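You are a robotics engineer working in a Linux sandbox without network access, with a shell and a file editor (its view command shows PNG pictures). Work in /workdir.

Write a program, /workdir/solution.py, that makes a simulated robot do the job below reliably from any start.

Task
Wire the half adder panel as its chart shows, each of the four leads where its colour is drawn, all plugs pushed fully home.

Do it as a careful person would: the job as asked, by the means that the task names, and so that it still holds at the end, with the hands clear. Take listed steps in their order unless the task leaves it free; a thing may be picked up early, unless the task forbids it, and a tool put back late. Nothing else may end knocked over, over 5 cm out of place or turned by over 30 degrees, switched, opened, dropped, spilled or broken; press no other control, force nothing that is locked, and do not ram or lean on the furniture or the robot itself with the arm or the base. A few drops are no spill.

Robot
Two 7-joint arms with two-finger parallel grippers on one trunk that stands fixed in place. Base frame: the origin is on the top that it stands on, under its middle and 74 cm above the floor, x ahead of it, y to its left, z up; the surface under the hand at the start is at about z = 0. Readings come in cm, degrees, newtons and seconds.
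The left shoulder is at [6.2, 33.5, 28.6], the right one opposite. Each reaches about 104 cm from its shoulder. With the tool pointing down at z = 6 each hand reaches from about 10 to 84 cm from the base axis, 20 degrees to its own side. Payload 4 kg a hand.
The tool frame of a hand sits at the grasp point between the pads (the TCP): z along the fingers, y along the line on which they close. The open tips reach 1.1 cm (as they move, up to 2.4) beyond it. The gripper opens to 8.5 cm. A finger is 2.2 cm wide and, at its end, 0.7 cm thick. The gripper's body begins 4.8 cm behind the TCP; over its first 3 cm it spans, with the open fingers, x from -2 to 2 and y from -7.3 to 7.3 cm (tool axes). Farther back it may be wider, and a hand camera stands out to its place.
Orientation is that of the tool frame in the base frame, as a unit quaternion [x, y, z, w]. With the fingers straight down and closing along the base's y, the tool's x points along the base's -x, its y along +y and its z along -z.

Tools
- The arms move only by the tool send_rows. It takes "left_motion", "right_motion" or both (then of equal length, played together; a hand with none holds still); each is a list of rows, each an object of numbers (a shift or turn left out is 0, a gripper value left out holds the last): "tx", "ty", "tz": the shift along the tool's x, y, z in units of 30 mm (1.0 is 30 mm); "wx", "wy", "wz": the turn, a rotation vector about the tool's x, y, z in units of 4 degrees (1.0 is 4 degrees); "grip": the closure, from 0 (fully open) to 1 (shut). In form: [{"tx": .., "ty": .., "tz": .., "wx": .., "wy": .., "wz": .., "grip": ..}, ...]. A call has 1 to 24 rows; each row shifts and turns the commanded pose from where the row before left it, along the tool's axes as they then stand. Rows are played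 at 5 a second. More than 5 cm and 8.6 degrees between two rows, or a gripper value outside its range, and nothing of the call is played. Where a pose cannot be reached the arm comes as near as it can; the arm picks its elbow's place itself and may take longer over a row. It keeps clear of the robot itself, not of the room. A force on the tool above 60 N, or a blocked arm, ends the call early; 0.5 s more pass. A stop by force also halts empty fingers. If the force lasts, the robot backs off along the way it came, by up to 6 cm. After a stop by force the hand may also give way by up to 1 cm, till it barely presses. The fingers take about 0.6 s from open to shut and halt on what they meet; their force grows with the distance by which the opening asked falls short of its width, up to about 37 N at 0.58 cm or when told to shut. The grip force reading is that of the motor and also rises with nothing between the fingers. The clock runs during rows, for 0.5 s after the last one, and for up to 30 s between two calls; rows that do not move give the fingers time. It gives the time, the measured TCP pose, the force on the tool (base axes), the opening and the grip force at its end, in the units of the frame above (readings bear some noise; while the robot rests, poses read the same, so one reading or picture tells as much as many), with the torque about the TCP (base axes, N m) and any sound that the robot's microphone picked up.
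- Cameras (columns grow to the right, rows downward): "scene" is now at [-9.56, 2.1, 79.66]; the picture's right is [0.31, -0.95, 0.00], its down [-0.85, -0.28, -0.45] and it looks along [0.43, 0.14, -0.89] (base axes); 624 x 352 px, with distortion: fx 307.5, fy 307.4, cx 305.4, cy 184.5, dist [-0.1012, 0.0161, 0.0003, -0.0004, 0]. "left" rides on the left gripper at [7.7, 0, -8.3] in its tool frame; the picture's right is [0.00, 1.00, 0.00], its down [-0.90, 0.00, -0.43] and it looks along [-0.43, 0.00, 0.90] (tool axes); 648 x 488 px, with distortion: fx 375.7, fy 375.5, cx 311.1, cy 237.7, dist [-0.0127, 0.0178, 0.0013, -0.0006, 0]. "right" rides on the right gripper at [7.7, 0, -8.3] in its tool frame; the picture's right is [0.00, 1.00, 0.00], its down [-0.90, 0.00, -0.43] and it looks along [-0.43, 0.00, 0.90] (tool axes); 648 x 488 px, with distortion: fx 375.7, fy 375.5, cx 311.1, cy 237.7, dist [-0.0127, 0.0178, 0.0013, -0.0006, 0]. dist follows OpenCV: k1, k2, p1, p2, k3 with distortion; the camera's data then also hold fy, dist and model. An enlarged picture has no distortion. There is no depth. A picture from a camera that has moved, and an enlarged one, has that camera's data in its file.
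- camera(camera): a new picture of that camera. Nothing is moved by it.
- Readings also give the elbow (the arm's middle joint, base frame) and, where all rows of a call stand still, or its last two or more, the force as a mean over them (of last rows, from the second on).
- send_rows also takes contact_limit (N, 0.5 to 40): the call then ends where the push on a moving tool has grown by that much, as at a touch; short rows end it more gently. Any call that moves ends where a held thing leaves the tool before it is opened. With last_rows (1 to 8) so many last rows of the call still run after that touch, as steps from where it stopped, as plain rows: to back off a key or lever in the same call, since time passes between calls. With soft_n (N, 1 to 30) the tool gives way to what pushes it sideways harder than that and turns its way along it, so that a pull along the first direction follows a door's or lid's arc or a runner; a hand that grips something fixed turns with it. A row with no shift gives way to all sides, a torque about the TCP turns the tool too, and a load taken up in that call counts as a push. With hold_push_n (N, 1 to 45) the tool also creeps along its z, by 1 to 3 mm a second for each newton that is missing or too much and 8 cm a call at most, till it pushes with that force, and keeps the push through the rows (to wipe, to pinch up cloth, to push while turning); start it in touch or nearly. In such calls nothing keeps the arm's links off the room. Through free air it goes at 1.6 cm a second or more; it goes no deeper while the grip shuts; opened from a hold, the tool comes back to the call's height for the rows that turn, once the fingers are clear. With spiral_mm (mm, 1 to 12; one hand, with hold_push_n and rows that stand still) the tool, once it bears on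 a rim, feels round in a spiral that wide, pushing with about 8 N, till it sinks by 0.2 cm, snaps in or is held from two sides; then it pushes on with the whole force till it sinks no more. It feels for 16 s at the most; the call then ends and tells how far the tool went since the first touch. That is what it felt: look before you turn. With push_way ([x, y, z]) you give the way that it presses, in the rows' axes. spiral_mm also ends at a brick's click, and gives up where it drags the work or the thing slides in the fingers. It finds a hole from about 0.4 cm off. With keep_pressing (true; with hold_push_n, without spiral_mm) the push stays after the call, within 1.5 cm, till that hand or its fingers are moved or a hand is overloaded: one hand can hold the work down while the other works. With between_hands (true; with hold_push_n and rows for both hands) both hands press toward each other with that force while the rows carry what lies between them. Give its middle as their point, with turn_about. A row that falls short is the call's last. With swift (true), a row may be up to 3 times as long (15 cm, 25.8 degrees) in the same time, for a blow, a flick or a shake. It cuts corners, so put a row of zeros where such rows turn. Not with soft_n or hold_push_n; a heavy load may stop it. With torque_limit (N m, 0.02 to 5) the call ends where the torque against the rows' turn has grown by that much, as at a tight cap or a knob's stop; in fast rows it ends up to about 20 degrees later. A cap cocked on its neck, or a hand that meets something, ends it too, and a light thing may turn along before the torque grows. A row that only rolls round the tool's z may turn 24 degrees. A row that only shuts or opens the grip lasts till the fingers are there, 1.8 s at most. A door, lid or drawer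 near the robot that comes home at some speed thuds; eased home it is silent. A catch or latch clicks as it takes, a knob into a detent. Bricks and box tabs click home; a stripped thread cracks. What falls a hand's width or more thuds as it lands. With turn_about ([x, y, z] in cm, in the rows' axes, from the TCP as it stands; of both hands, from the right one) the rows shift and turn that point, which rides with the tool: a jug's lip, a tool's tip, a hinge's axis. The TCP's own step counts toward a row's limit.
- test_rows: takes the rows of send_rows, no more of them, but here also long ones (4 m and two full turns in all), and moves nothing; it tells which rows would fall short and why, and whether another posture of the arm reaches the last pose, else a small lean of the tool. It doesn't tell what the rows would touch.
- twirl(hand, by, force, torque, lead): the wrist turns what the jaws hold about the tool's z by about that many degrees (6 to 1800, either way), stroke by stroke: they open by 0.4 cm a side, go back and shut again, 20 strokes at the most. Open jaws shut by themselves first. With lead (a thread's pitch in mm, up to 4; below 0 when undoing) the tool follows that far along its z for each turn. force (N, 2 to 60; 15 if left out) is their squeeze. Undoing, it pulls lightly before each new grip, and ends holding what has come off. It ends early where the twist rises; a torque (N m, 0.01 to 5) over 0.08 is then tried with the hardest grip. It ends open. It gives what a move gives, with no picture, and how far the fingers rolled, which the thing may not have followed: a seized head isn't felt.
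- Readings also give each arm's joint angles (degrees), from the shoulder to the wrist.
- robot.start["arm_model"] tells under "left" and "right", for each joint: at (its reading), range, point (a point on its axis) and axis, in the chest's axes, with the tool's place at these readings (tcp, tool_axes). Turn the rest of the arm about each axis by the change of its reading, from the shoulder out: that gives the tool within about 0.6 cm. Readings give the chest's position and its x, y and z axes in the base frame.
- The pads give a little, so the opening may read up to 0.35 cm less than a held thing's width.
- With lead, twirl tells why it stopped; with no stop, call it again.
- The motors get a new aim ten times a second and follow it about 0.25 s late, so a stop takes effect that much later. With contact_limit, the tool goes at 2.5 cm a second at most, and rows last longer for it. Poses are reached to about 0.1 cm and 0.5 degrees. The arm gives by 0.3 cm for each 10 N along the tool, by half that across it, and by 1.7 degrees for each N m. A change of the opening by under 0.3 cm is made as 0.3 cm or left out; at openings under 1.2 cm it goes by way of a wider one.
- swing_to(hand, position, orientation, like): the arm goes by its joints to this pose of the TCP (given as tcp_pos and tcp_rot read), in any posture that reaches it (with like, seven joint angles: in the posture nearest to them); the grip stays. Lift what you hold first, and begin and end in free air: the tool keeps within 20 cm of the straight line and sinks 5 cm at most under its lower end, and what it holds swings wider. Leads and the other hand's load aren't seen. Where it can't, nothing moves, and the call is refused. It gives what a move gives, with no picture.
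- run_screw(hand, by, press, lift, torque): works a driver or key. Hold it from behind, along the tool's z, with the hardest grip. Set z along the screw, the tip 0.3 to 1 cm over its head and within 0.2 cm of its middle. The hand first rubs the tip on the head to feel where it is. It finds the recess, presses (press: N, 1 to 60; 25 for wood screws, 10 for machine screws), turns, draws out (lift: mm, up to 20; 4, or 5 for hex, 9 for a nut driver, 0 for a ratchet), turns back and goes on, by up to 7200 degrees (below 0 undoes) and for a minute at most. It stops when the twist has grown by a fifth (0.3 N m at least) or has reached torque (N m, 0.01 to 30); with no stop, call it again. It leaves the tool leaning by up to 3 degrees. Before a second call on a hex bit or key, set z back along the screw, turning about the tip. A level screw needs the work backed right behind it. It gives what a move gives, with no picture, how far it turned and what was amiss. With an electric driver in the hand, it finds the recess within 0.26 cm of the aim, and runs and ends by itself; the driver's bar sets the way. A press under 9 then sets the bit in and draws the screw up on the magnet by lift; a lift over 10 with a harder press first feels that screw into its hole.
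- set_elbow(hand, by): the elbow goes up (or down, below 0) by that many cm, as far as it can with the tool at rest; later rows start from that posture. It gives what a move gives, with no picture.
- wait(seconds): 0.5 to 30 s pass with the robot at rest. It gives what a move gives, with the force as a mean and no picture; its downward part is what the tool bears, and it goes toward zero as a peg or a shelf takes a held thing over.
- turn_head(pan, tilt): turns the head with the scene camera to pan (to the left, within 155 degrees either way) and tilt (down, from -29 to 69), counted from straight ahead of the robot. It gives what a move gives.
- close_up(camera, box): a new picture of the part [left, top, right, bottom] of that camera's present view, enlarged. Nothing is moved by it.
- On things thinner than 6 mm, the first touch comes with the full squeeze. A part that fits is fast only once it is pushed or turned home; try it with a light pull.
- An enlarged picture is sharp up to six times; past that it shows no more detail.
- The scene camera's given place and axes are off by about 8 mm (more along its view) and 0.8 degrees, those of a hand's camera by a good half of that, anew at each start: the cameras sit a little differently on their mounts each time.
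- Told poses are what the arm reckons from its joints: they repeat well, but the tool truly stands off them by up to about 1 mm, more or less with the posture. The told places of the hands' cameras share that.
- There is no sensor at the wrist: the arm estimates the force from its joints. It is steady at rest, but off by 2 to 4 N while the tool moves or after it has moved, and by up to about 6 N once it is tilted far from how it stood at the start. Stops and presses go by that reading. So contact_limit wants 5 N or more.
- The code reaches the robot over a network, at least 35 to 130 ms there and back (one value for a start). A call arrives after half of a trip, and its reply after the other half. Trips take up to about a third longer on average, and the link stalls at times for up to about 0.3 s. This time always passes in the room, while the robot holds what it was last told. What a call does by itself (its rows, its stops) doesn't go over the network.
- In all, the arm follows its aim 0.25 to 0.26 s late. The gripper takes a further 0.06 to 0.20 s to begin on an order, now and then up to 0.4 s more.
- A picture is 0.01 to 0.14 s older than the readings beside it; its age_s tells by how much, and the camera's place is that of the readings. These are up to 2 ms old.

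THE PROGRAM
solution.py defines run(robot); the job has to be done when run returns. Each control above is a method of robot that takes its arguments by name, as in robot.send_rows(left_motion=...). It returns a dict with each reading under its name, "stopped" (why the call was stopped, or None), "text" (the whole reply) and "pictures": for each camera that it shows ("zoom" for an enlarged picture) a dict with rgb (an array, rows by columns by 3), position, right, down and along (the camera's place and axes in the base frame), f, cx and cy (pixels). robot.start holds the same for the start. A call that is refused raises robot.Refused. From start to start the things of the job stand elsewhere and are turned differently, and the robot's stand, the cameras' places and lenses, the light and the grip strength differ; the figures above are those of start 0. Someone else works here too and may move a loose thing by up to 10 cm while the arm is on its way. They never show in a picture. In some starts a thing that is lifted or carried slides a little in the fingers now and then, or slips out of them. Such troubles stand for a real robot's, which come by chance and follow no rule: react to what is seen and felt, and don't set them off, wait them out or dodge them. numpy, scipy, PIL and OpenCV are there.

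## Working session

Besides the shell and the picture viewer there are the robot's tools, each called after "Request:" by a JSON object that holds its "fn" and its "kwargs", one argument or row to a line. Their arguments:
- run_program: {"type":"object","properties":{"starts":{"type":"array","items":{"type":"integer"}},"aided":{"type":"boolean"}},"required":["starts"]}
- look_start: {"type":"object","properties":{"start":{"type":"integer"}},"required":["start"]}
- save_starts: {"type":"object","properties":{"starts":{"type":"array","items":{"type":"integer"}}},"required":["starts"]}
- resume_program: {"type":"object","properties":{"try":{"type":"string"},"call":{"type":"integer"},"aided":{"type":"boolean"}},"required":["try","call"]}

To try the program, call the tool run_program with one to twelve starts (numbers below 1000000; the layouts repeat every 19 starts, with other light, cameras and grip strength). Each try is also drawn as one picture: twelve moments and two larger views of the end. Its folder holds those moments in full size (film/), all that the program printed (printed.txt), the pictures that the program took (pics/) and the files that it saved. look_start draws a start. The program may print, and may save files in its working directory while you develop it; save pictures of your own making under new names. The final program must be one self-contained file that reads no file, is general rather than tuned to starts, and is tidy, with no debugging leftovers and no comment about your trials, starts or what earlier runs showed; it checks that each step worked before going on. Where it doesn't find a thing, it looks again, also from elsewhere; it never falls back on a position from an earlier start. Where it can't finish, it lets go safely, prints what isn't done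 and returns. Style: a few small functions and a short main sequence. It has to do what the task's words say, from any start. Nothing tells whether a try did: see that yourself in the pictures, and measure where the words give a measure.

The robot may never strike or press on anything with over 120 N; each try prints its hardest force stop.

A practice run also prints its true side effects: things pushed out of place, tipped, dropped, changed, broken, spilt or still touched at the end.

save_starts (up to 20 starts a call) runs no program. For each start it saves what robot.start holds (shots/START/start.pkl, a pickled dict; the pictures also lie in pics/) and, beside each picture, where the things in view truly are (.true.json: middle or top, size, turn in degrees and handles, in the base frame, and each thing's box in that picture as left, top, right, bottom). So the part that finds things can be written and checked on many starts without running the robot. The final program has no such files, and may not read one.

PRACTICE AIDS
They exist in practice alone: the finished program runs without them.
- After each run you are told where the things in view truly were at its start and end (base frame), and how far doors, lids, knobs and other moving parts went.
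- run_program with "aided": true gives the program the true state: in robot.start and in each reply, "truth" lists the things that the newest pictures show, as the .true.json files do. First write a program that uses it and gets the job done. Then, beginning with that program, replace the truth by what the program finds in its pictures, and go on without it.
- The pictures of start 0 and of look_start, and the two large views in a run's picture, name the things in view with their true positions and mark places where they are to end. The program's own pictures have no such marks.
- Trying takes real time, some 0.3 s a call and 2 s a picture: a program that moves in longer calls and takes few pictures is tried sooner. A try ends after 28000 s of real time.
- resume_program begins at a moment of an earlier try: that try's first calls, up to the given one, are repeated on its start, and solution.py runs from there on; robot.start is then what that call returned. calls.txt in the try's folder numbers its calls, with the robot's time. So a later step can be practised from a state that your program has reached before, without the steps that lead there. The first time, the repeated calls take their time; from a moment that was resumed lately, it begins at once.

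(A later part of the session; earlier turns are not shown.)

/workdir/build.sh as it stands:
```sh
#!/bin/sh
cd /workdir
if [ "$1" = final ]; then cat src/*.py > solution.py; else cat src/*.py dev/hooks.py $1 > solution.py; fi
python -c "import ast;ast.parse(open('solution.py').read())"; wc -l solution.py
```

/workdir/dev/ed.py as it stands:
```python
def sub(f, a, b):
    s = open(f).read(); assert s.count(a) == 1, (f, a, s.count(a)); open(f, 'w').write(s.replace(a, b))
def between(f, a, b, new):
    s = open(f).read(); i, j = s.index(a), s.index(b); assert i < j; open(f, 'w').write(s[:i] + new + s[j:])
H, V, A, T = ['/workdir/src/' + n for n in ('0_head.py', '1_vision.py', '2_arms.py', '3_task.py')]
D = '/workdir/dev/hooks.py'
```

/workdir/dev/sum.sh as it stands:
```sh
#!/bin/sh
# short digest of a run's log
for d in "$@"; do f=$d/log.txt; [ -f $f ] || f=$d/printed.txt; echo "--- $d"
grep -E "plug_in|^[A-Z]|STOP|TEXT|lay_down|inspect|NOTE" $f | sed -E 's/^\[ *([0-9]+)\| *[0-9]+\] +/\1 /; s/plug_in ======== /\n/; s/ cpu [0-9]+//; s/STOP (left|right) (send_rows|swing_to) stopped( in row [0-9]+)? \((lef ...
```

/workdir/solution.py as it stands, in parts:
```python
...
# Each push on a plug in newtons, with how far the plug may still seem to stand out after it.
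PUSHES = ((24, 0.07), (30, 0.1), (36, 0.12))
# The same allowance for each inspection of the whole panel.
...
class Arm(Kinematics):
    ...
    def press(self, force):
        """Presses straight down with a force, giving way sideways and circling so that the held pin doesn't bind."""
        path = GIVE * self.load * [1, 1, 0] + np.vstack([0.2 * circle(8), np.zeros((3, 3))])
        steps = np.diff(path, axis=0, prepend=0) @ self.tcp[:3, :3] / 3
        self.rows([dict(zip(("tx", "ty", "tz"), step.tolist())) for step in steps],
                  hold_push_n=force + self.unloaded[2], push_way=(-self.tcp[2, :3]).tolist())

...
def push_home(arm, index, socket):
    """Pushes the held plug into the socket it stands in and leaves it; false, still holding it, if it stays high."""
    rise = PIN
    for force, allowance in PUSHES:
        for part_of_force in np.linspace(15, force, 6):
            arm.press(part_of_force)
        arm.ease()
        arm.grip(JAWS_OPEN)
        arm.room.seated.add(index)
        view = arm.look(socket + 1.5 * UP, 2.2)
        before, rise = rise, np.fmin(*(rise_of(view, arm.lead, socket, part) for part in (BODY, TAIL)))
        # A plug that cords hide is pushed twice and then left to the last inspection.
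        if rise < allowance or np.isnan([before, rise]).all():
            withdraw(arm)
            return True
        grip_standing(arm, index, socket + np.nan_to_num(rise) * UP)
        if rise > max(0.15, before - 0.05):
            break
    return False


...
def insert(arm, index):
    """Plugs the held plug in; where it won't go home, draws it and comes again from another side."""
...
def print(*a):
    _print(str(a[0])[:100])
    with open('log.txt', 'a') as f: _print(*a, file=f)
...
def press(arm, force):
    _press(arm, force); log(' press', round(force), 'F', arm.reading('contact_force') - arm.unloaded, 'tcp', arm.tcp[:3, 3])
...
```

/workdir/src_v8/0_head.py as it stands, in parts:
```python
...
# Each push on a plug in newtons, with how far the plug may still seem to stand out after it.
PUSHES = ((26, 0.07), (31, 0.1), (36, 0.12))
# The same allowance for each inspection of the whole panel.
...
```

Request:
{"fn": "resume_program", "kwargs": {
  "try": "041_start21",
  "call": 283,
  "aided": true
}}

```text
start 21: the program ran to its end; ended at 701 s after 151 calls; force stops 0; side effects: ha yellow lead b is still touched; picture: runs/043_start21/film.png
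truly, at the start (base frame, cm): red patch lead middle [44.4, 9.0, 0.3]; red banana plug middle [34.5, 10.3, 0.6], turned -93.0 degrees; red banana plug middle [34.3, 6.3, 0.6], turned -93.0 degrees; yellow patch lead middle [26.8, 34.8, 3.0]; yellow banana plug middle [18.2, 39.9, 0.6], turned -113.0 degrees; yellow banana plug middle [16.6, 36.2, 0.6], turned -113.0 degrees; blue patch lead middle [34.9, 44.0, 0.3]; blue banana plug middle [27.1, 51.5, 0.6], turned -123.0 degrees; blue banana plug middle [24.9, 48.2, 0.6], turned -123.0 degrees; green patch lead middle [31.2, 2.7, 0.3]; green banana plug middle [20.2, 2.8, 0.6], turned -75.0 degrees; green banana plug middle [21.2, -1.1, 0.6], turned -75.0 degrees; iron core middle [43.5, -14.0, 3.5], turned -85.0 degrees; blue coil middle [27.0, -15.4, 2.3], turned -95.0 degrees; thumb nut middle [35.5, -18.0, 0.8], turned 90.0 degrees; half adder chart middle [60.2, 26.2, 13.3], turned -92.0 degrees
truly, at the end (base frame, cm): red patch lead middle [40.2, 30.7, 12.3]; red banana plug middle [37.9, 32.2, 4.5], turned -14.0 degrees; red banana plug middle [37.9, 23.8, 4.5], turned 16.0 degrees; yellow patch lead middle [33.3, 39.0, 5.0]; yellow banana plug middle [22.6, 39.2, 0.7], turned -105.0 degrees; yellow banana plug middle [34.7, 32.3, 5.4], turned 0.0 degrees; blue patch lead middle [34.9, 44.0, 0.3]; blue banana plug middle [27.1, 51.5, 0.6], turned -123.0 degrees; blue banana plug middle [24.9, 48.2, 0.6], turned -123.0 degrees; green patch lead middle [32.8, 3.2, 0.3]; green banana plug middle [22.6, 4.0, 0.6], turned -78.0 degrees; green banana plug middle [22.0, -0.8, 0.6], turned -70.0 degrees; half adder chart middle [60.2, 26.2, 13.3], turned -92.0 degrees
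```

```bash
cd /workdir; cut -c1-200 runs/043_start21/log.txt
```

```text
[  474|   4]  held v001 c=[34.65 32.35  5.43] yaw=-64.8 tilt=1.3 pitch -1.3 d [0.04 0.13 0.02]  TRUE [34.7, 32.2, 5.5] -60.0 1
[  476|   6]  held v002 c=[34.65 32.35  5.44] yaw=-73.6 tilt=0.6 pitch -0.6 d [-0.02 -0.   -0.  ]  TRUE [34.7, 32.2, 5.5] -60.0 1
[  476|   6] start tcp [33.04 31.28  7.39] F [-2.8 -1.3  5.8] M [-0.21 -0.33 -0.58] w 1.25
[  480|  10]  press 15 F [-3.1 -3.1 14.6] tcp [33.08 31.35  6.8 ]
[  483|  12]  press 17 F [-0.4 -1.7 16.7] tcp [33.08 31.34  6.75]
[  486|  14]   TEXT heard: snap snap
[  486|  14]  press 19 F [-0.5 -5.4 18.2] tcp [33.04 31.29  6.38]
[  489|  17]  press 20 F [-1.6 -5.2 21.9] tcp [33.04 31.28  6.37]
[  492|  19]  press 22 F [-1.2 -3.8 22.2] tcp [33.03 31.26  6.36]
[  494|  22]  press 24 F [-0.2 -1.5 23.6] tcp [33.01 31.25  6.34]
[  501|  27]  eased n 6 F [-0.3 -0.2  3.3] tcp [33.04 31.26  6.39]
[  502|  28] open tcp [32.98 31.12  6.06] F [-0.5  0.3  1.3] M [-0.06  0.04 -0.21] w 2.03
[  503|  29] NOTE rise -0.01 (0.0) v003
[  507|  31]  grip 1.25 28.7 F [0.1 1.5 2.8] tcp [33.   31.35  6.47]
[  507|  31] hold [ 1.92 -0.01 -3.08] [ 1.94  0.   -3.03]
[  507|  31] draw_out NOTE
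[  509|  34]   TEXT heard: pop pop
[  518|  45]  travel right n 153 i 18 q [ 64.  38.  14.  90. 108. -34.  91.] tcp [34.7 30.4 21. ]
[  522|  51]  held v004 c=[34.57 32.28 12.42] yaw=-2.9 tilt=0.3 pitch -0.3 d [ 0.01  0.02 -0.02]  TRUE [34.7, 32.3, 12.4] 0.0 1
[  528|  57]  sight_socket -> [34.62 32.3   3.38]
[  531|  62]  held v007 c=[34.64 32.35  6.23] yaw=12.5 tilt=0.5 pitch -0.5 d [ 0.01 -0.03  0.04]  TRUE [34.7, 32.3, 6.2] -1.0 1
[  534|  65]  held v008 c=[34.63 32.36  6.23] yaw=22.2 tilt=0.5 pitch -0.5 d [-0.    0.01 -0.02]  TRUE [34.7, 32.3, 6.2] -1.0 1
[  540|  71]   STOP right send_rows stopped in row 13 (right hand): the force on the tool changed by as much as was asked; the commanded pose now lies on the row's line, as far along as  [ 58.2  50.3 
[  542|  74]  held v009 c=[34.63 32.38  5.83] yaw=9.0 tilt=0.8 pitch -0.8 d [ 0.02  0.02 -0.01]  TRUE [34.7, 32.4, 5.8] 0.0 0
[  546|  79]  held v010 c=[34.56 32.29  6.27] yaw=22.9 tilt=1.0 pitch -0.9 d [-0.01  0.   -0.02]  TRUE [34.7, 32.3, 6.3] 0.0 1
[  553|  86]  held v011 c=[34.61 32.27  5.48] yaw=17.5 tilt=1.5 pitch -1.4 d [ 0.02 -0.01  0.  ]  TRUE [34.7, 32.3, 5.5] 0.0 1
[  555|  87]  entered True [ 0.01 -0.09 -0.4 ] F [-0.4 -0.5  6.9]
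[  558|  90]  press 15 F [-3.8 -7.5 15.6] tcp [34.65 30.43  6.91]
[  560|  93]  press 17 F [-3.5 -2.8 16.6] tcp [34.65 30.44  6.84]
[  563|  97]   TEXT heard: snap snap
[  563|  97]  press 19 F [-1.1 -0.5 14. ] tcp [34.61 30.4   6.41]
[  566| 101]  press 20 F [-2.2 -4.2 20.6] tcp [34.62 30.39  6.39]
[  569| 105]  press 22 F [-1.1 -2.3 23. ] tcp [34.62 30.36  6.37]
[  572| 108]  press 24 F [-0.3 -2.4 23.9] tcp [34.61 30.35  6.37]
[  580| 119]  eased n 7 F [0.5 2.1 2.5] tcp [34.61 30.39  6.42]
[  581| 120] open tcp [34.56 30.23  6.15] F [-1.4  0.   0.8] M [ 0.15 -0.09  0.05] w 2.03
[  582| 122] NOTE rise 0.04 (0.0) v012
[  585| 125]  grip 1.25 29.1 F [ 3.4  3.8 -0.3] tcp [34.61 30.37  6.46]
[  585| 125] hold [ 1.93  0.01 -3.04] [ 1.94  0.   -3.03]
[  585| 125] draw_out NOTE
[  587| 128]   TEXT heard: pop pop
[  597| 139]  travel right n 157 i 14 q [81. 41. -1. 81. 57. 41. 90.] tcp [33.  31.4 21. ]
[  601| 144]  held v013 c=[34.66 32.42 12.5 ] yaw=177.3 tilt=0.2 pitch 0.1 d [0.01 0.1  0.02]  TRUE [34.7, 32.3, 12.5] -60.0 1
[  607| 150]  sight_socket -> [34.61 32.31  3.4 ]
[  610| 154]  held v016 c=[34.61 32.25  6.29] yaw=-98.7 tilt=0.4 pitch -0.3 d [0.01 0.02 0.01]  TRUE [34.7, 32.1, 6.3] -60.0 1
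[  613| 157]  held v017 c=[34.61 32.24  6.29] yaw=-118.1 tilt=0.3 pitch -0.2 d [-0.   -0.01  0.  ]  TRUE [34.7, 32.1, 6.3] -60.0 1
[  620| 164]  held v018 c=[34.58 32.3   5.48] yaw=141.6 tilt=2.0 pitch 1.8 d [-0.04  0.   -0.03]  TRUE [34.7, 32.2, 5.5] -60.0 1
[  622| 166]  entered True [ 0.02  0.07 -0.47] F [-0.7 -0.9  6.7]
[  625| 168]  press 15 F [-2.2 -4.1 15. ] tcp [33.04 31.33  6.85]
[  628| 170]  press 17 F [-1.9 -1.3 16.2] tcp [33.06 31.32  6.78]
[  630| 173]   TEXT heard: snap snap
[  630| 173]  press 19 F [-2.9 -1.5 18.1] tcp [33.04 31.32  6.36]
[  633| 175]  press 20 F [-2.4 -2.  20.6] tcp [33.02 31.31  6.35]
[  636| 177]  press 22 F [-1.3 -1.6 22.9] tcp [33.   31.3   6.34]
[  639| 180]  press 24 F [-1.  -1.3 23.7] tcp [32.99 31.29  6.32]
[  646| 185]  eased n 6 F [0.1 1.2 3.6] tcp [33.02 31.32  6.37]
[  647| 186] open tcp [32.91 31.37  6.16] F [-0.6  1.7  1.3] M [ 0.15 -0.27 -0.16] w 2.03
[  648| 187] NOTE rise -0.01 (0.0) v019
[  651| 189]  grip 1.25 29.3 F [ 0.8  1.2 -0.8] tcp [32.9  31.33  6.52]
[  651| 189] hold [ 1.97 -0.   -3.13] [ 1.94  0.   -3.03]
[  651| 189] draw_out NOTE
[  653| 191]   TEXT heard: pop pop
[  662| 201]  travel right n 157 i 18 q [ 64.  38.  15.  91. 107. -34.  92.] tcp [34.6 30.3 20.9]
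[  667| 207]  held v020 c=[34.66 32.35 12.51] yaw=8.5 tilt=0.9 pitch -0.9 d [ 0.02  0.05 -0.04]  TRUE [34.8, 32.4, 12.5] 0.0 1
[  674| 213]  sight_socket -> [34.6  32.31  3.39]
[  676| 217]  held v023 c=[34.69 32.34  6.32] yaw=0.7 tilt=1.9 pitch -1.9 d [ 0.03 -0.05  0.03]  TRUE [34.7, 32.4, 6.3] 0.0 1
[  676| 217] sweep NOTE
[  692| 236]  held v024 c=[34.62 32.44  6.25] yaw=-0.8 tilt=1.7 pitch -1.7 d [-0.    0.03  0.02]  TRUE [34.7, 32.4, 6.2] 0.0 1
[  700| 244]  held v025 c=[34.62 32.3   5.48] yaw=1.2 tilt=1.8 pitch -1.8 d [ 0.01 -0.04 -0.05]  TRUE [34.7, 32.3, 5.4] 0.0 2
[  701| 244]  entered True [ 0.02 -0.08 -0.41] F [-0.5 -3.   5.5]
```

```bash
cd /workdir; python - <<'EOF'
import sys; sys.path.insert(0,'dev')
from ed import *
sub(H, 'PUSHES = ((24, 0.07), (30, 0.1), (36, 0.12))', 'PUSHES = ((26, 0.07), (31, 0.1), (36, 0.12))')
sub(T, '''        for part_of_force in np.linspace(15, force, 6):
            arm.press(part_of_force)
''', '''        for step in np.linspace(15, force, 6):
            arm.press(step)
''')
EOF
./build.sh final; python -m pyflakes solution.py 2>&1 | head; python - <<'EOF'
import ast,re
s=open('/workdir/solution.py').read()
t=ast.parse(s)
names=set()
for n in ast.walk(t):
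    if isinstance(n,(ast.FunctionDef,ast.ClassDef)): names.add(n.name)
for n in t.body:
    if isinstance(n,ast.Assign):
        for x in ast.walk(n):
            if isinstance(x,ast.Name) and isinstance(x.ctx,ast.Store): names.add(x.id)
    if isinstance(n,(ast.Import,ast.ImportFrom)):
        for a in n.names: names.add(a.asname or a.name)
for n in sorted(names):
    c=len(re.findall(r'\b'+n+r'\b',s))
    if c<2: print('unused',n)
print(max(map(len,s.split('\n'))), sum(len(l)>120 for l in s.split('\n')))
print(sorted([(n.end_lineno-n.lineno+1,n.name) for n in ast.walk(t) if isinstance(n,ast.FunctionDef)])[-10:])
EOF
grep -n -B2 -A2 '^# ---' solution.py | head -60; cp -r src src_v9; ./build.sh
```

```text
1433 solution.py
python3.13: No module named pyflakes
129 15
[(19, 'push_home'), (19, 'stances'), (20, 'find_edges'), (20, 'postures'), (21, 'close_in'), (22, 'fit_mount'), (22, 'match_dots'), (23, 'fetch'), (24, 'pick'), (25, 'fit_plug')]
85-
86-
87:# ---------------------------------------------------------------- geometry
88-
89-def unit(v):
--
132-
133-
134:# ---------------------------------------------------------------- vision
135-
136-class View:
--
454-
455-
456:# ---------------------------------------------------------------- the room and the arms
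457-
458-class Room:
--
860-
861-
862:# ---------------------------------------------------------------- getting to know the bench
863-
864-def viewpoint(point, distance, yaw, lean=0.0):
--
947-
948-
949:# ---------------------------------------------------------------- taking a plug and laying it down
950-
951-def grasp(tilt, flipped=False, roll=0.0, depth=0.5):
--
1180-
1181-
1182:# ---------------------------------------------------------------- plugging in
1183-
1184-def check_hold(arm):
--
1391-
1392-
1393:# ---------------------------------------------------------------- the job
1394-
1395-def park_both(arms):
1584 solution.py
```

Request:
{"fn": "run_program", "kwargs": {
  "starts": [56,21,75,40],
  "aided": true
}}

```text
start 56: the program ran to its end; ended at 3128 s after 1754 calls; force stops 0; side effects: none; picture: runs/044_start56/film.png
truly, at the start (base frame, cm): red patch lead middle [19.2, 17.8, 0.3]; red banana plug middle [11.4, 25.6, 0.6], turned -119.0 degrees; red banana plug middle [9.5, 22.1, 0.6], turned -119.0 degrees; yellow patch lead middle [39.9, 47.4, 2.3]; yellow banana plug middle [29.8, 50.3, 0.6], turned -84.0 degrees; yellow banana plug middle [30.2, 46.3, 0.6], turned -84.0 degrees; blue patch lead middle [28.2, 50.6, 0.3]; green patch lead middle [30.8, 0.2, 0.3]; green banana plug middle [20.7, 4.2, 0.6], turned -102.0 degrees; green banana plug middle [19.9, 0.3, 0.6], turned -102.0 degrees; half adder chart middle [53.1, 36.8, 13.3], turned -82.0 degrees; iron core middle [38.5, -9.0, 3.5], turned -85.0 degrees; thumb nut middle [30.5, -13.0, 0.8], turned 90.0 degrees; blue coil middle [22.0, -10.4, 2.3], turned -95.0 degrees; transformer leaflet middle [57.9, -27.0, 13.3], turned -90.0 degrees; clamp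 bar middle [42.5, -27.0, 0.6], turned -88.0 degrees
truly, at the end (base frame, cm): red patch lead middle [35.7, 34.1, 5.4]; red banana plug middle [32.8, 37.2, 4.5], turned 179.0 degrees; red banana plug middle [32.9, 28.8, 4.5], turned -28.0 degrees; yellow patch lead middle [25.1, 34.5, 8.6]; yellow banana plug middle [29.7, 37.2, 4.5], turned -61.0 degrees; yellow banana plug middle [25.3, 28.8, 4.5], turned -179.0 degrees; blue patch lead middle [24.4, 33.2, 6.9]; blue banana plug middle [29.7, 28.8, 4.5], turned -13.0 degrees; blue banana plug middle [25.3, 37.2, 4.6], turned 121.0 degrees; green patch lead middle [22.8, 33.1, 8.8]; green banana plug middle [22.1, 28.8, 4.5], turned 5.0 degrees; green banana plug middle [22.1, 37.2, 4.5], turned -45.0 degrees
B lower: the green plug is not where it was seen
B lower: the green plug is not where it was seen
B lower: the fingers did not close on the plug alone
B lower: the green plug is not where it was seen
solution.py:1569: RuntimeWarning: All-NaN slice encountered
  log(' rises', 'v%03d' % DEV['n'], '\n', R[:, 0].reshape(-1, 8), '\n  lev', np.nanmedian([levelled(x) for x in R[:, 0].reshape(-1, 8)], 0).round(3), '\n  true', R[-8:, 1]); log('NOTE undone', r, 'true', np.round(R[-8:, 1], 1))
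B lower: the fingers did not close on the plug alone
All eight plugs are home.

start 21: the program crashed; ended at 4001 s after 2332 calls; force stops 0; side effects: none; picture: runs/044_start21/film.png
truly, at the start (base frame, cm): red patch lead middle [44.4, 9.0, 0.3]; red banana plug middle [34.5, 10.3, 0.6], turned -93.0 degrees; red banana plug middle [34.3, 6.3, 0.6], turned -93.0 degrees; yellow patch lead middle [26.8, 34.8, 3.0]; yellow banana plug middle [18.2, 39.9, 0.6], turned -113.0 degrees; yellow banana plug middle [16.6, 36.2, 0.6], turned -113.0 degrees; blue patch lead middle [34.9, 44.0, 0.3]; blue banana plug middle [27.1, 51.5, 0.6], turned -123.0 degrees; blue banana plug middle [24.9, 48.2, 0.6], turned -123.0 degrees; green patch lead middle [31.2, 2.7, 0.3]; green banana plug middle [20.2, 2.8, 0.6], turned -75.0 degrees; green banana plug middle [21.2, -1.1, 0.6], turned -75.0 degrees; iron core middle [43.5, -14.0, 3.5], turned -85.0 degrees; blue coil middle [27.0, -15.4, 2.3], turned -95.0 degrees; thumb nut middle [35.5, -18.0, 0.8], turned 90.0 degrees; half adder chart middle [60.2, 26.2, 13.3], turned -92.0 degrees
truly, at the end (base frame, cm): red patch lead middle [39.2, 32.0, 6.9]; red banana plug middle [37.9, 32.2, 4.5], turned 121.0 degrees; red banana plug middle [37.9, 23.8, 4.5], turned -75.0 degrees; yellow patch lead middle [29.5, 31.9, 6.9]; yellow banana plug middle [30.3, 23.8, 4.5], turned -44.0 degrees; yellow banana plug middle [34.7, 32.2, 4.5], turned -60.0 degrees; blue patch lead middle [29.1, 25.9, 7.1]; blue banana plug middle [30.3, 32.2, 4.5], turned 180.0 degrees; blue banana plug middle [34.7, 23.8, 4.5], turned -14.0 degrees; green patch lead middle [42.4, 14.7, 0.3]; green banana plug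 middle [34.0, 8.6, 0.6], turned -45.0 degrees; green banana plug middle [34.6, 7.0, 0.6], turned -45.0 degrees; iron core middle [43.5, -14.0, 3.5], turned -85.0 degrees; blue coil middle [27.0, -15.4, 2.3], turned -95.0 degrees; thumb nut middle [35.5, -18.0, 0.8], turned 90.0 degrees; half adder chart middle [60.2, 26.2, 13.3], turned -92.0 degrees
AND lower: the green plug is not where it was seen
AND lower: the fingers did not get round the plug
AND lower: the green plug is not where it was seen
AND lower: the fingers did not get round the plug
B lower: the green plug is not where it was seen
B lower: the fingers did not get round the plug
B lower: the fingers did not get round the plug
B lower: the fingers did not get round the plug
solution.py:1569: RuntimeWarning: All-NaN slice encountered
  log(' rises', 'v%03d' % DEV['n'], '\n', R[:, 0].reshape(-1, 8), '\n  lev', np.nanmedian([levelled(x) for x in R[:, 0].reshape(-1, 8)], 0).round(3), '\n  true', R[-8:, 1]); log('NOTE undone', r, 'true', np.round(R[-8:, 1], 1))
AND lower: the fingers did not get round the plug
AND lower: the fingers did not get round the plug
AND lower: the fingers did not close on the plug alone
AND lower: the green plug is not where it was seen
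B lower: the green plug is not where it was seen
B lower: the green plug is not where it was seen
B lower: the green plug is not where it was seen
time cap

start 75: the program ran to its end; ended at 1753 s after 1027 calls; force stops 1, the hardest at 60 N; side effects: none; picture: runs/044_start75/film.png
truly, at the start (base frame, cm): red patch lead middle [19.2, 17.8, 0.3]; red banana plug middle [11.4, 25.6, 0.6], turned -119.0 degrees; red banana plug middle [9.5, 22.1, 0.6], turned -119.0 degrees; yellow patch lead middle [39.9, 47.4, 2.3]; yellow banana plug middle [29.8, 50.3, 0.6], turned -84.0 degrees; yellow banana plug middle [30.2, 46.3, 0.6], turned -84.0 degrees; blue patch lead middle [28.2, 50.6, 0.3]; green patch lead middle [30.8, 0.2, 0.3]; green banana plug middle [20.7, 4.2, 0.6], turned -102.0 degrees; green banana plug middle [19.9, 0.3, 0.6], turned -102.0 degrees; half adder chart middle [53.1, 36.8, 13.3], turned -82.0 degrees; iron core middle [38.5, -9.0, 3.5], turned -85.0 degrees; thumb nut middle [30.5, -13.0, 0.8], turned 90.0 degrees; blue coil middle [22.0, -10.4, 2.3], turned -95.0 degrees; transformer leaflet middle [57.9, -27.0, 13.3], turned -90.0 degrees
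truly, at the end (base frame, cm): red patch lead middle [36.4, 32.4, 5.5]; red banana plug middle [32.9, 37.2, 4.5], turned 176.0 degrees; red banana plug middle [32.9, 28.8, 4.5], turned -24.0 degrees; yellow patch lead middle [26.7, 35.8, 6.5]; yellow banana plug middle [29.7, 37.2, 4.5], turned -17.0 degrees; yellow banana plug middle [25.3, 28.8, 4.5], turned 136.0 degrees; blue patch lead middle [24.4, 30.9, 5.8]; blue banana plug middle [25.3, 37.2, 4.5], turned -166.0 degrees; blue banana plug middle [29.7, 28.8, 4.5], turned -16.0 degrees; green patch lead middle [19.3, 32.1, 5.8]; green banana plug middle [22.1, 28.8, 4.5], turned -15.0 degrees; green banana plug middle [22.1, 37.2, 4.5], turned 165.0 degrees
solution.py:1569: RuntimeWarning: All-NaN slice encountered
  log(' rises', 'v%03d' % DEV['n'], '\n', R[:, 0].reshape(-1, 8), '\n  lev', np.nanmedian([levelled(x) for x in R[:, 0].reshape(-1, 8)], 0).round(3), '\n  true', R[-8:, 1]); log('NOTE undone', r, 'true', np.round(R[-8:, 1], 1))
All eight plugs are home.

start 40: the program ran to its end; ended at 1568 s after 907 calls; force stops 0; side effects: none; picture: runs/044_start40/film.png
truly, at the start (base frame, cm): red patch lead middle [44.4, 8.9, 0.3]; red banana plug middle [34.5, 10.3, 0.6], turned -93.0 degrees; red banana plug middle [34.3, 6.3, 0.6], turned -93.0 degrees; yellow patch lead middle [26.8, 34.8, 3.0]; yellow banana plug middle [18.2, 39.9, 0.6], turned -113.0 degrees; yellow banana plug middle [16.6, 36.2, 0.6], turned -113.0 degrees; blue patch lead middle [34.9, 44.0, 0.3]; blue banana plug middle [27.1, 51.5, 0.6], turned -123.0 degrees; blue banana plug middle [24.9, 48.2, 0.6], turned -123.0 degrees; green patch lead middle [31.2, 2.7, 0.3]; green banana plug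 middle [20.2, 2.8, 0.6], turned -75.0 degrees; green banana plug middle [21.2, -1.1, 0.6], turned -75.0 degrees; iron core middle [43.5, -14.0, 3.5], turned -85.0 degrees; blue coil middle [27.0, -15.4, 2.3], turned -95.0 degrees; thumb nut middle [35.5, -18.0, 0.8], turned 90.0 degrees; half adder chart middle [60.2, 26.1, 13.3], turned -92.0 degrees
truly, at the end (base frame, cm): red patch lead middle [37.0, 25.2, 5.8]; red banana plug middle [37.9, 32.2, 4.5], turned 150.0 degrees; red banana plug middle [37.9, 23.8, 4.5], turned 15.0 degrees; yellow patch lead middle [29.2, 31.7, 6.7]; yellow banana plug middle [30.3, 23.8, 4.5], turned -44.0 degrees; yellow banana plug middle [34.7, 32.2, 4.5], turned -60.0 degrees; blue patch lead middle [37.6, 31.4, 9.3]; blue banana plug middle [30.3, 32.2, 4.5], turned 1.0 degrees; blue banana plug middle [34.7, 23.8, 4.5], turned -14.0 degrees; green patch lead middle [30.7, 28.8, 7.6]; green banana plug middle [27.1, 32.2, 4.5], turned -89.0 degrees; green banana plug middle [27.1, 23.8, 4.5], turned -15.0 degrees
All eight plugs are home.
```

```bash
cd /workdir; dev/sum.sh runs/044_start*
```

```text
--- runs/044_start21

red 4|207 snap|228 rise -0.04 (0.0)|
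red 0|300 lay_down |424 sweep|458 snap|479 rise 0.02 (0.0)|
yellow 1|608 snap|627 rise -0.02 (0.0)|
blue 5|775 snap|792 rise -0.01 (0.0)|
blue 2|902 snap|922 rise -0.03 (0.0)|
yellow 6|992 lay_down |1112 snap|1131 rise -0.01 (0.0)|
green 7|AND lower: the green plug is not where it was seen|
green 7|1480 STOP touch|AND lower: the fingers did not get round the plug|
green 7|1557 reach|AND lower: the green plug is not where it was seen|
green 7|1773 STOP touch|AND lower: the fingers did not get round the plug|
green 3|B lower: the green plug is not where it was seen|
green 3|1925 STOP touch|B lower: the fingers did not get round the plug|
green 3|2265 STOP touch|B lower: the fingers did not get round the plug|
green 3|2506 STOP touch|B lower: the fingers did not get round the plug|2516 inspect|2532 undone [7, 3] true [ 0.  0.  0. nan  0.  0.  0. nan]|
green 7|2586 STOP touch|AND lower: the fingers did not get round the plug|
green 7|2858 STOP touch|AND lower: the fingers did not get round the plug|
green 7|AND lower: the fingers did not close on the plug alone|
green 7|AND lower: the green plug is not where it was seen|
green 3|3506 reach|B lower: the green plug is not where it was seen|
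green 3|B lower: the green plug is not where it was seen|
green 3|3861 reach|B lower: the green plug is not where it was seen|
green 3|
--- runs/044_start40

red 4|169 lay_down |315 snap|336 rise 0.07 (0.0)|362 rise 0.10 (0.0)|
red 0|436 lay_down |572 sweep|609 snap|625 rise -0.01 (0.0)|
yellow 1|752 snap|769 rise -0.00 (0.0)|
blue 5|877 sweep|908 snap|924 rise -0.01 (0.0)|
blue 2|1035 snap|1054 rise -0.03 (0.0)|
yellow 6|1133 STOP touch|1140 lay_down |1264 snap|1281 rise 0.05 (0.0)|
green 7|1390 snap|1406 rise 0.05 (0.0)|
green 3|1518 snap|1536 rise 0.00 (0.0)|1545 inspect|1556 undone [] true [0. 0. 0. 0. 0. 0. 0. 0.]|All eight plugs are home.|
--- runs/044_start56
74 reach|
red 4|191 snap|211 rise -0.03 (0.0)|
red 0|302 sweep|346 snap|369 rise -0.01 (0.0)|
yellow 1|441 lay_down |577 sweep|610 snap|629 rise 0.01 (0.0)|
blue 5|768 snap|787 rise 0.05 (0.0)|
blue 2|810 ref|932 rise 0.48 (0.5)|944 snap|968 rise -0.01 (0.0)|
yellow 6|1024 take_seated 1|1053 draw_out|1055 pop|1058 hoist|1117 STOP touch|1143 snap|1168 rise 0.02 (0.0)|1234 lay_down |1384 snap|1405 rise 0.01 (0.0)|
green 7|1479 hoist|1557 snap|1578 rise 0.03 (0.0)|
green 3|1730 take_seated 7|1769 draw_out|1770 pop|1773 hoist|1851 snap|1868 rise 0.02 (0.0)|2009 take_seated 7|2032 draw_out|2034 pop|2037 hoist|2113 snap|2129 rise 0.02 (0.0)|B lower: the green plug is not where it was seen|
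green 3|2237 ref|2250 take_seated 7|2286 draw_out|2288 pop|2291 hoist|2349 sweep|2375 snap|2394 rise 0.06 (0.0)|B lower: the green plug is not where it was seen|
green 3|B lower: the fingers did not close on the plug alone|
green 3|B lower: the green plug is not where it was seen|2615 inspect|2625 undone [3] true [ 0.  0.  0. nan  0.  0.  0.  0.]|
green 3|B lower: the fingers did not close on the plug alone|2694 reach|
green 3|2747 lay_down |2840 lay_down |2917 lay_down |3036 sweep|3042 STOP touch|3045 STOP touch|3048 STOP touch|3063 snap|3079 rise nan (0.0)|3104 rise nan (0.0)|3107 STOP touch|3108 STOP touch|3109 inspect|3118 undone [] true [0.  0.  0.1 0.  0.  0.  0.  0. ]|All eight plugs are home.|
--- runs/044_start75
77 reach|
red 4|190 snap|210 rise 0.01 (0.0)|
red 0|298 sweep|329 snap|351 rise 0.02 (0.0)|
yellow 1|373 reach|386 reach|423 lay_down |595 snap|613 rise 0.00 (0.0)|
blue 5|636 reach|712 sweep|740 snap|756 rise -0.03 (0.0)|
blue 2|858 snap|879 rise -0.02 (0.0)|
yellow 6|910 take_seated 1|934 draw_out|940 pop|940 hoist|980 sweep|1032 rise 0.59 (0.6)|1052 snap|1063 rise 0.20 (0.2)|1082 STOP the force on the tool passed its limit at 60 N (the readings are from after the |1084 rise 0.01 (0.0)|1112 reach|1203 snap|1218 rise -0.02 (0.0)|1227 inspect|1234 undone [7, 3] true [ 0.  0.  0. nan  0.  0.  0. nan]|
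green 7|1292 hoist|1360 sweep|1389 snap|1406 rise 0.08 (0.0)|
green 3|1466 lay_down |1609 sweep|1657 rise 0.53 (0.5)|1688 rise 0.18 (0.2)|1694 snap|1720 rise 0.01 (0.0)|1729 inspect|1739 undone [] true [0. 0. 0. 0. 0. 0. 0. 0.]|All eight plugs are home.|
```

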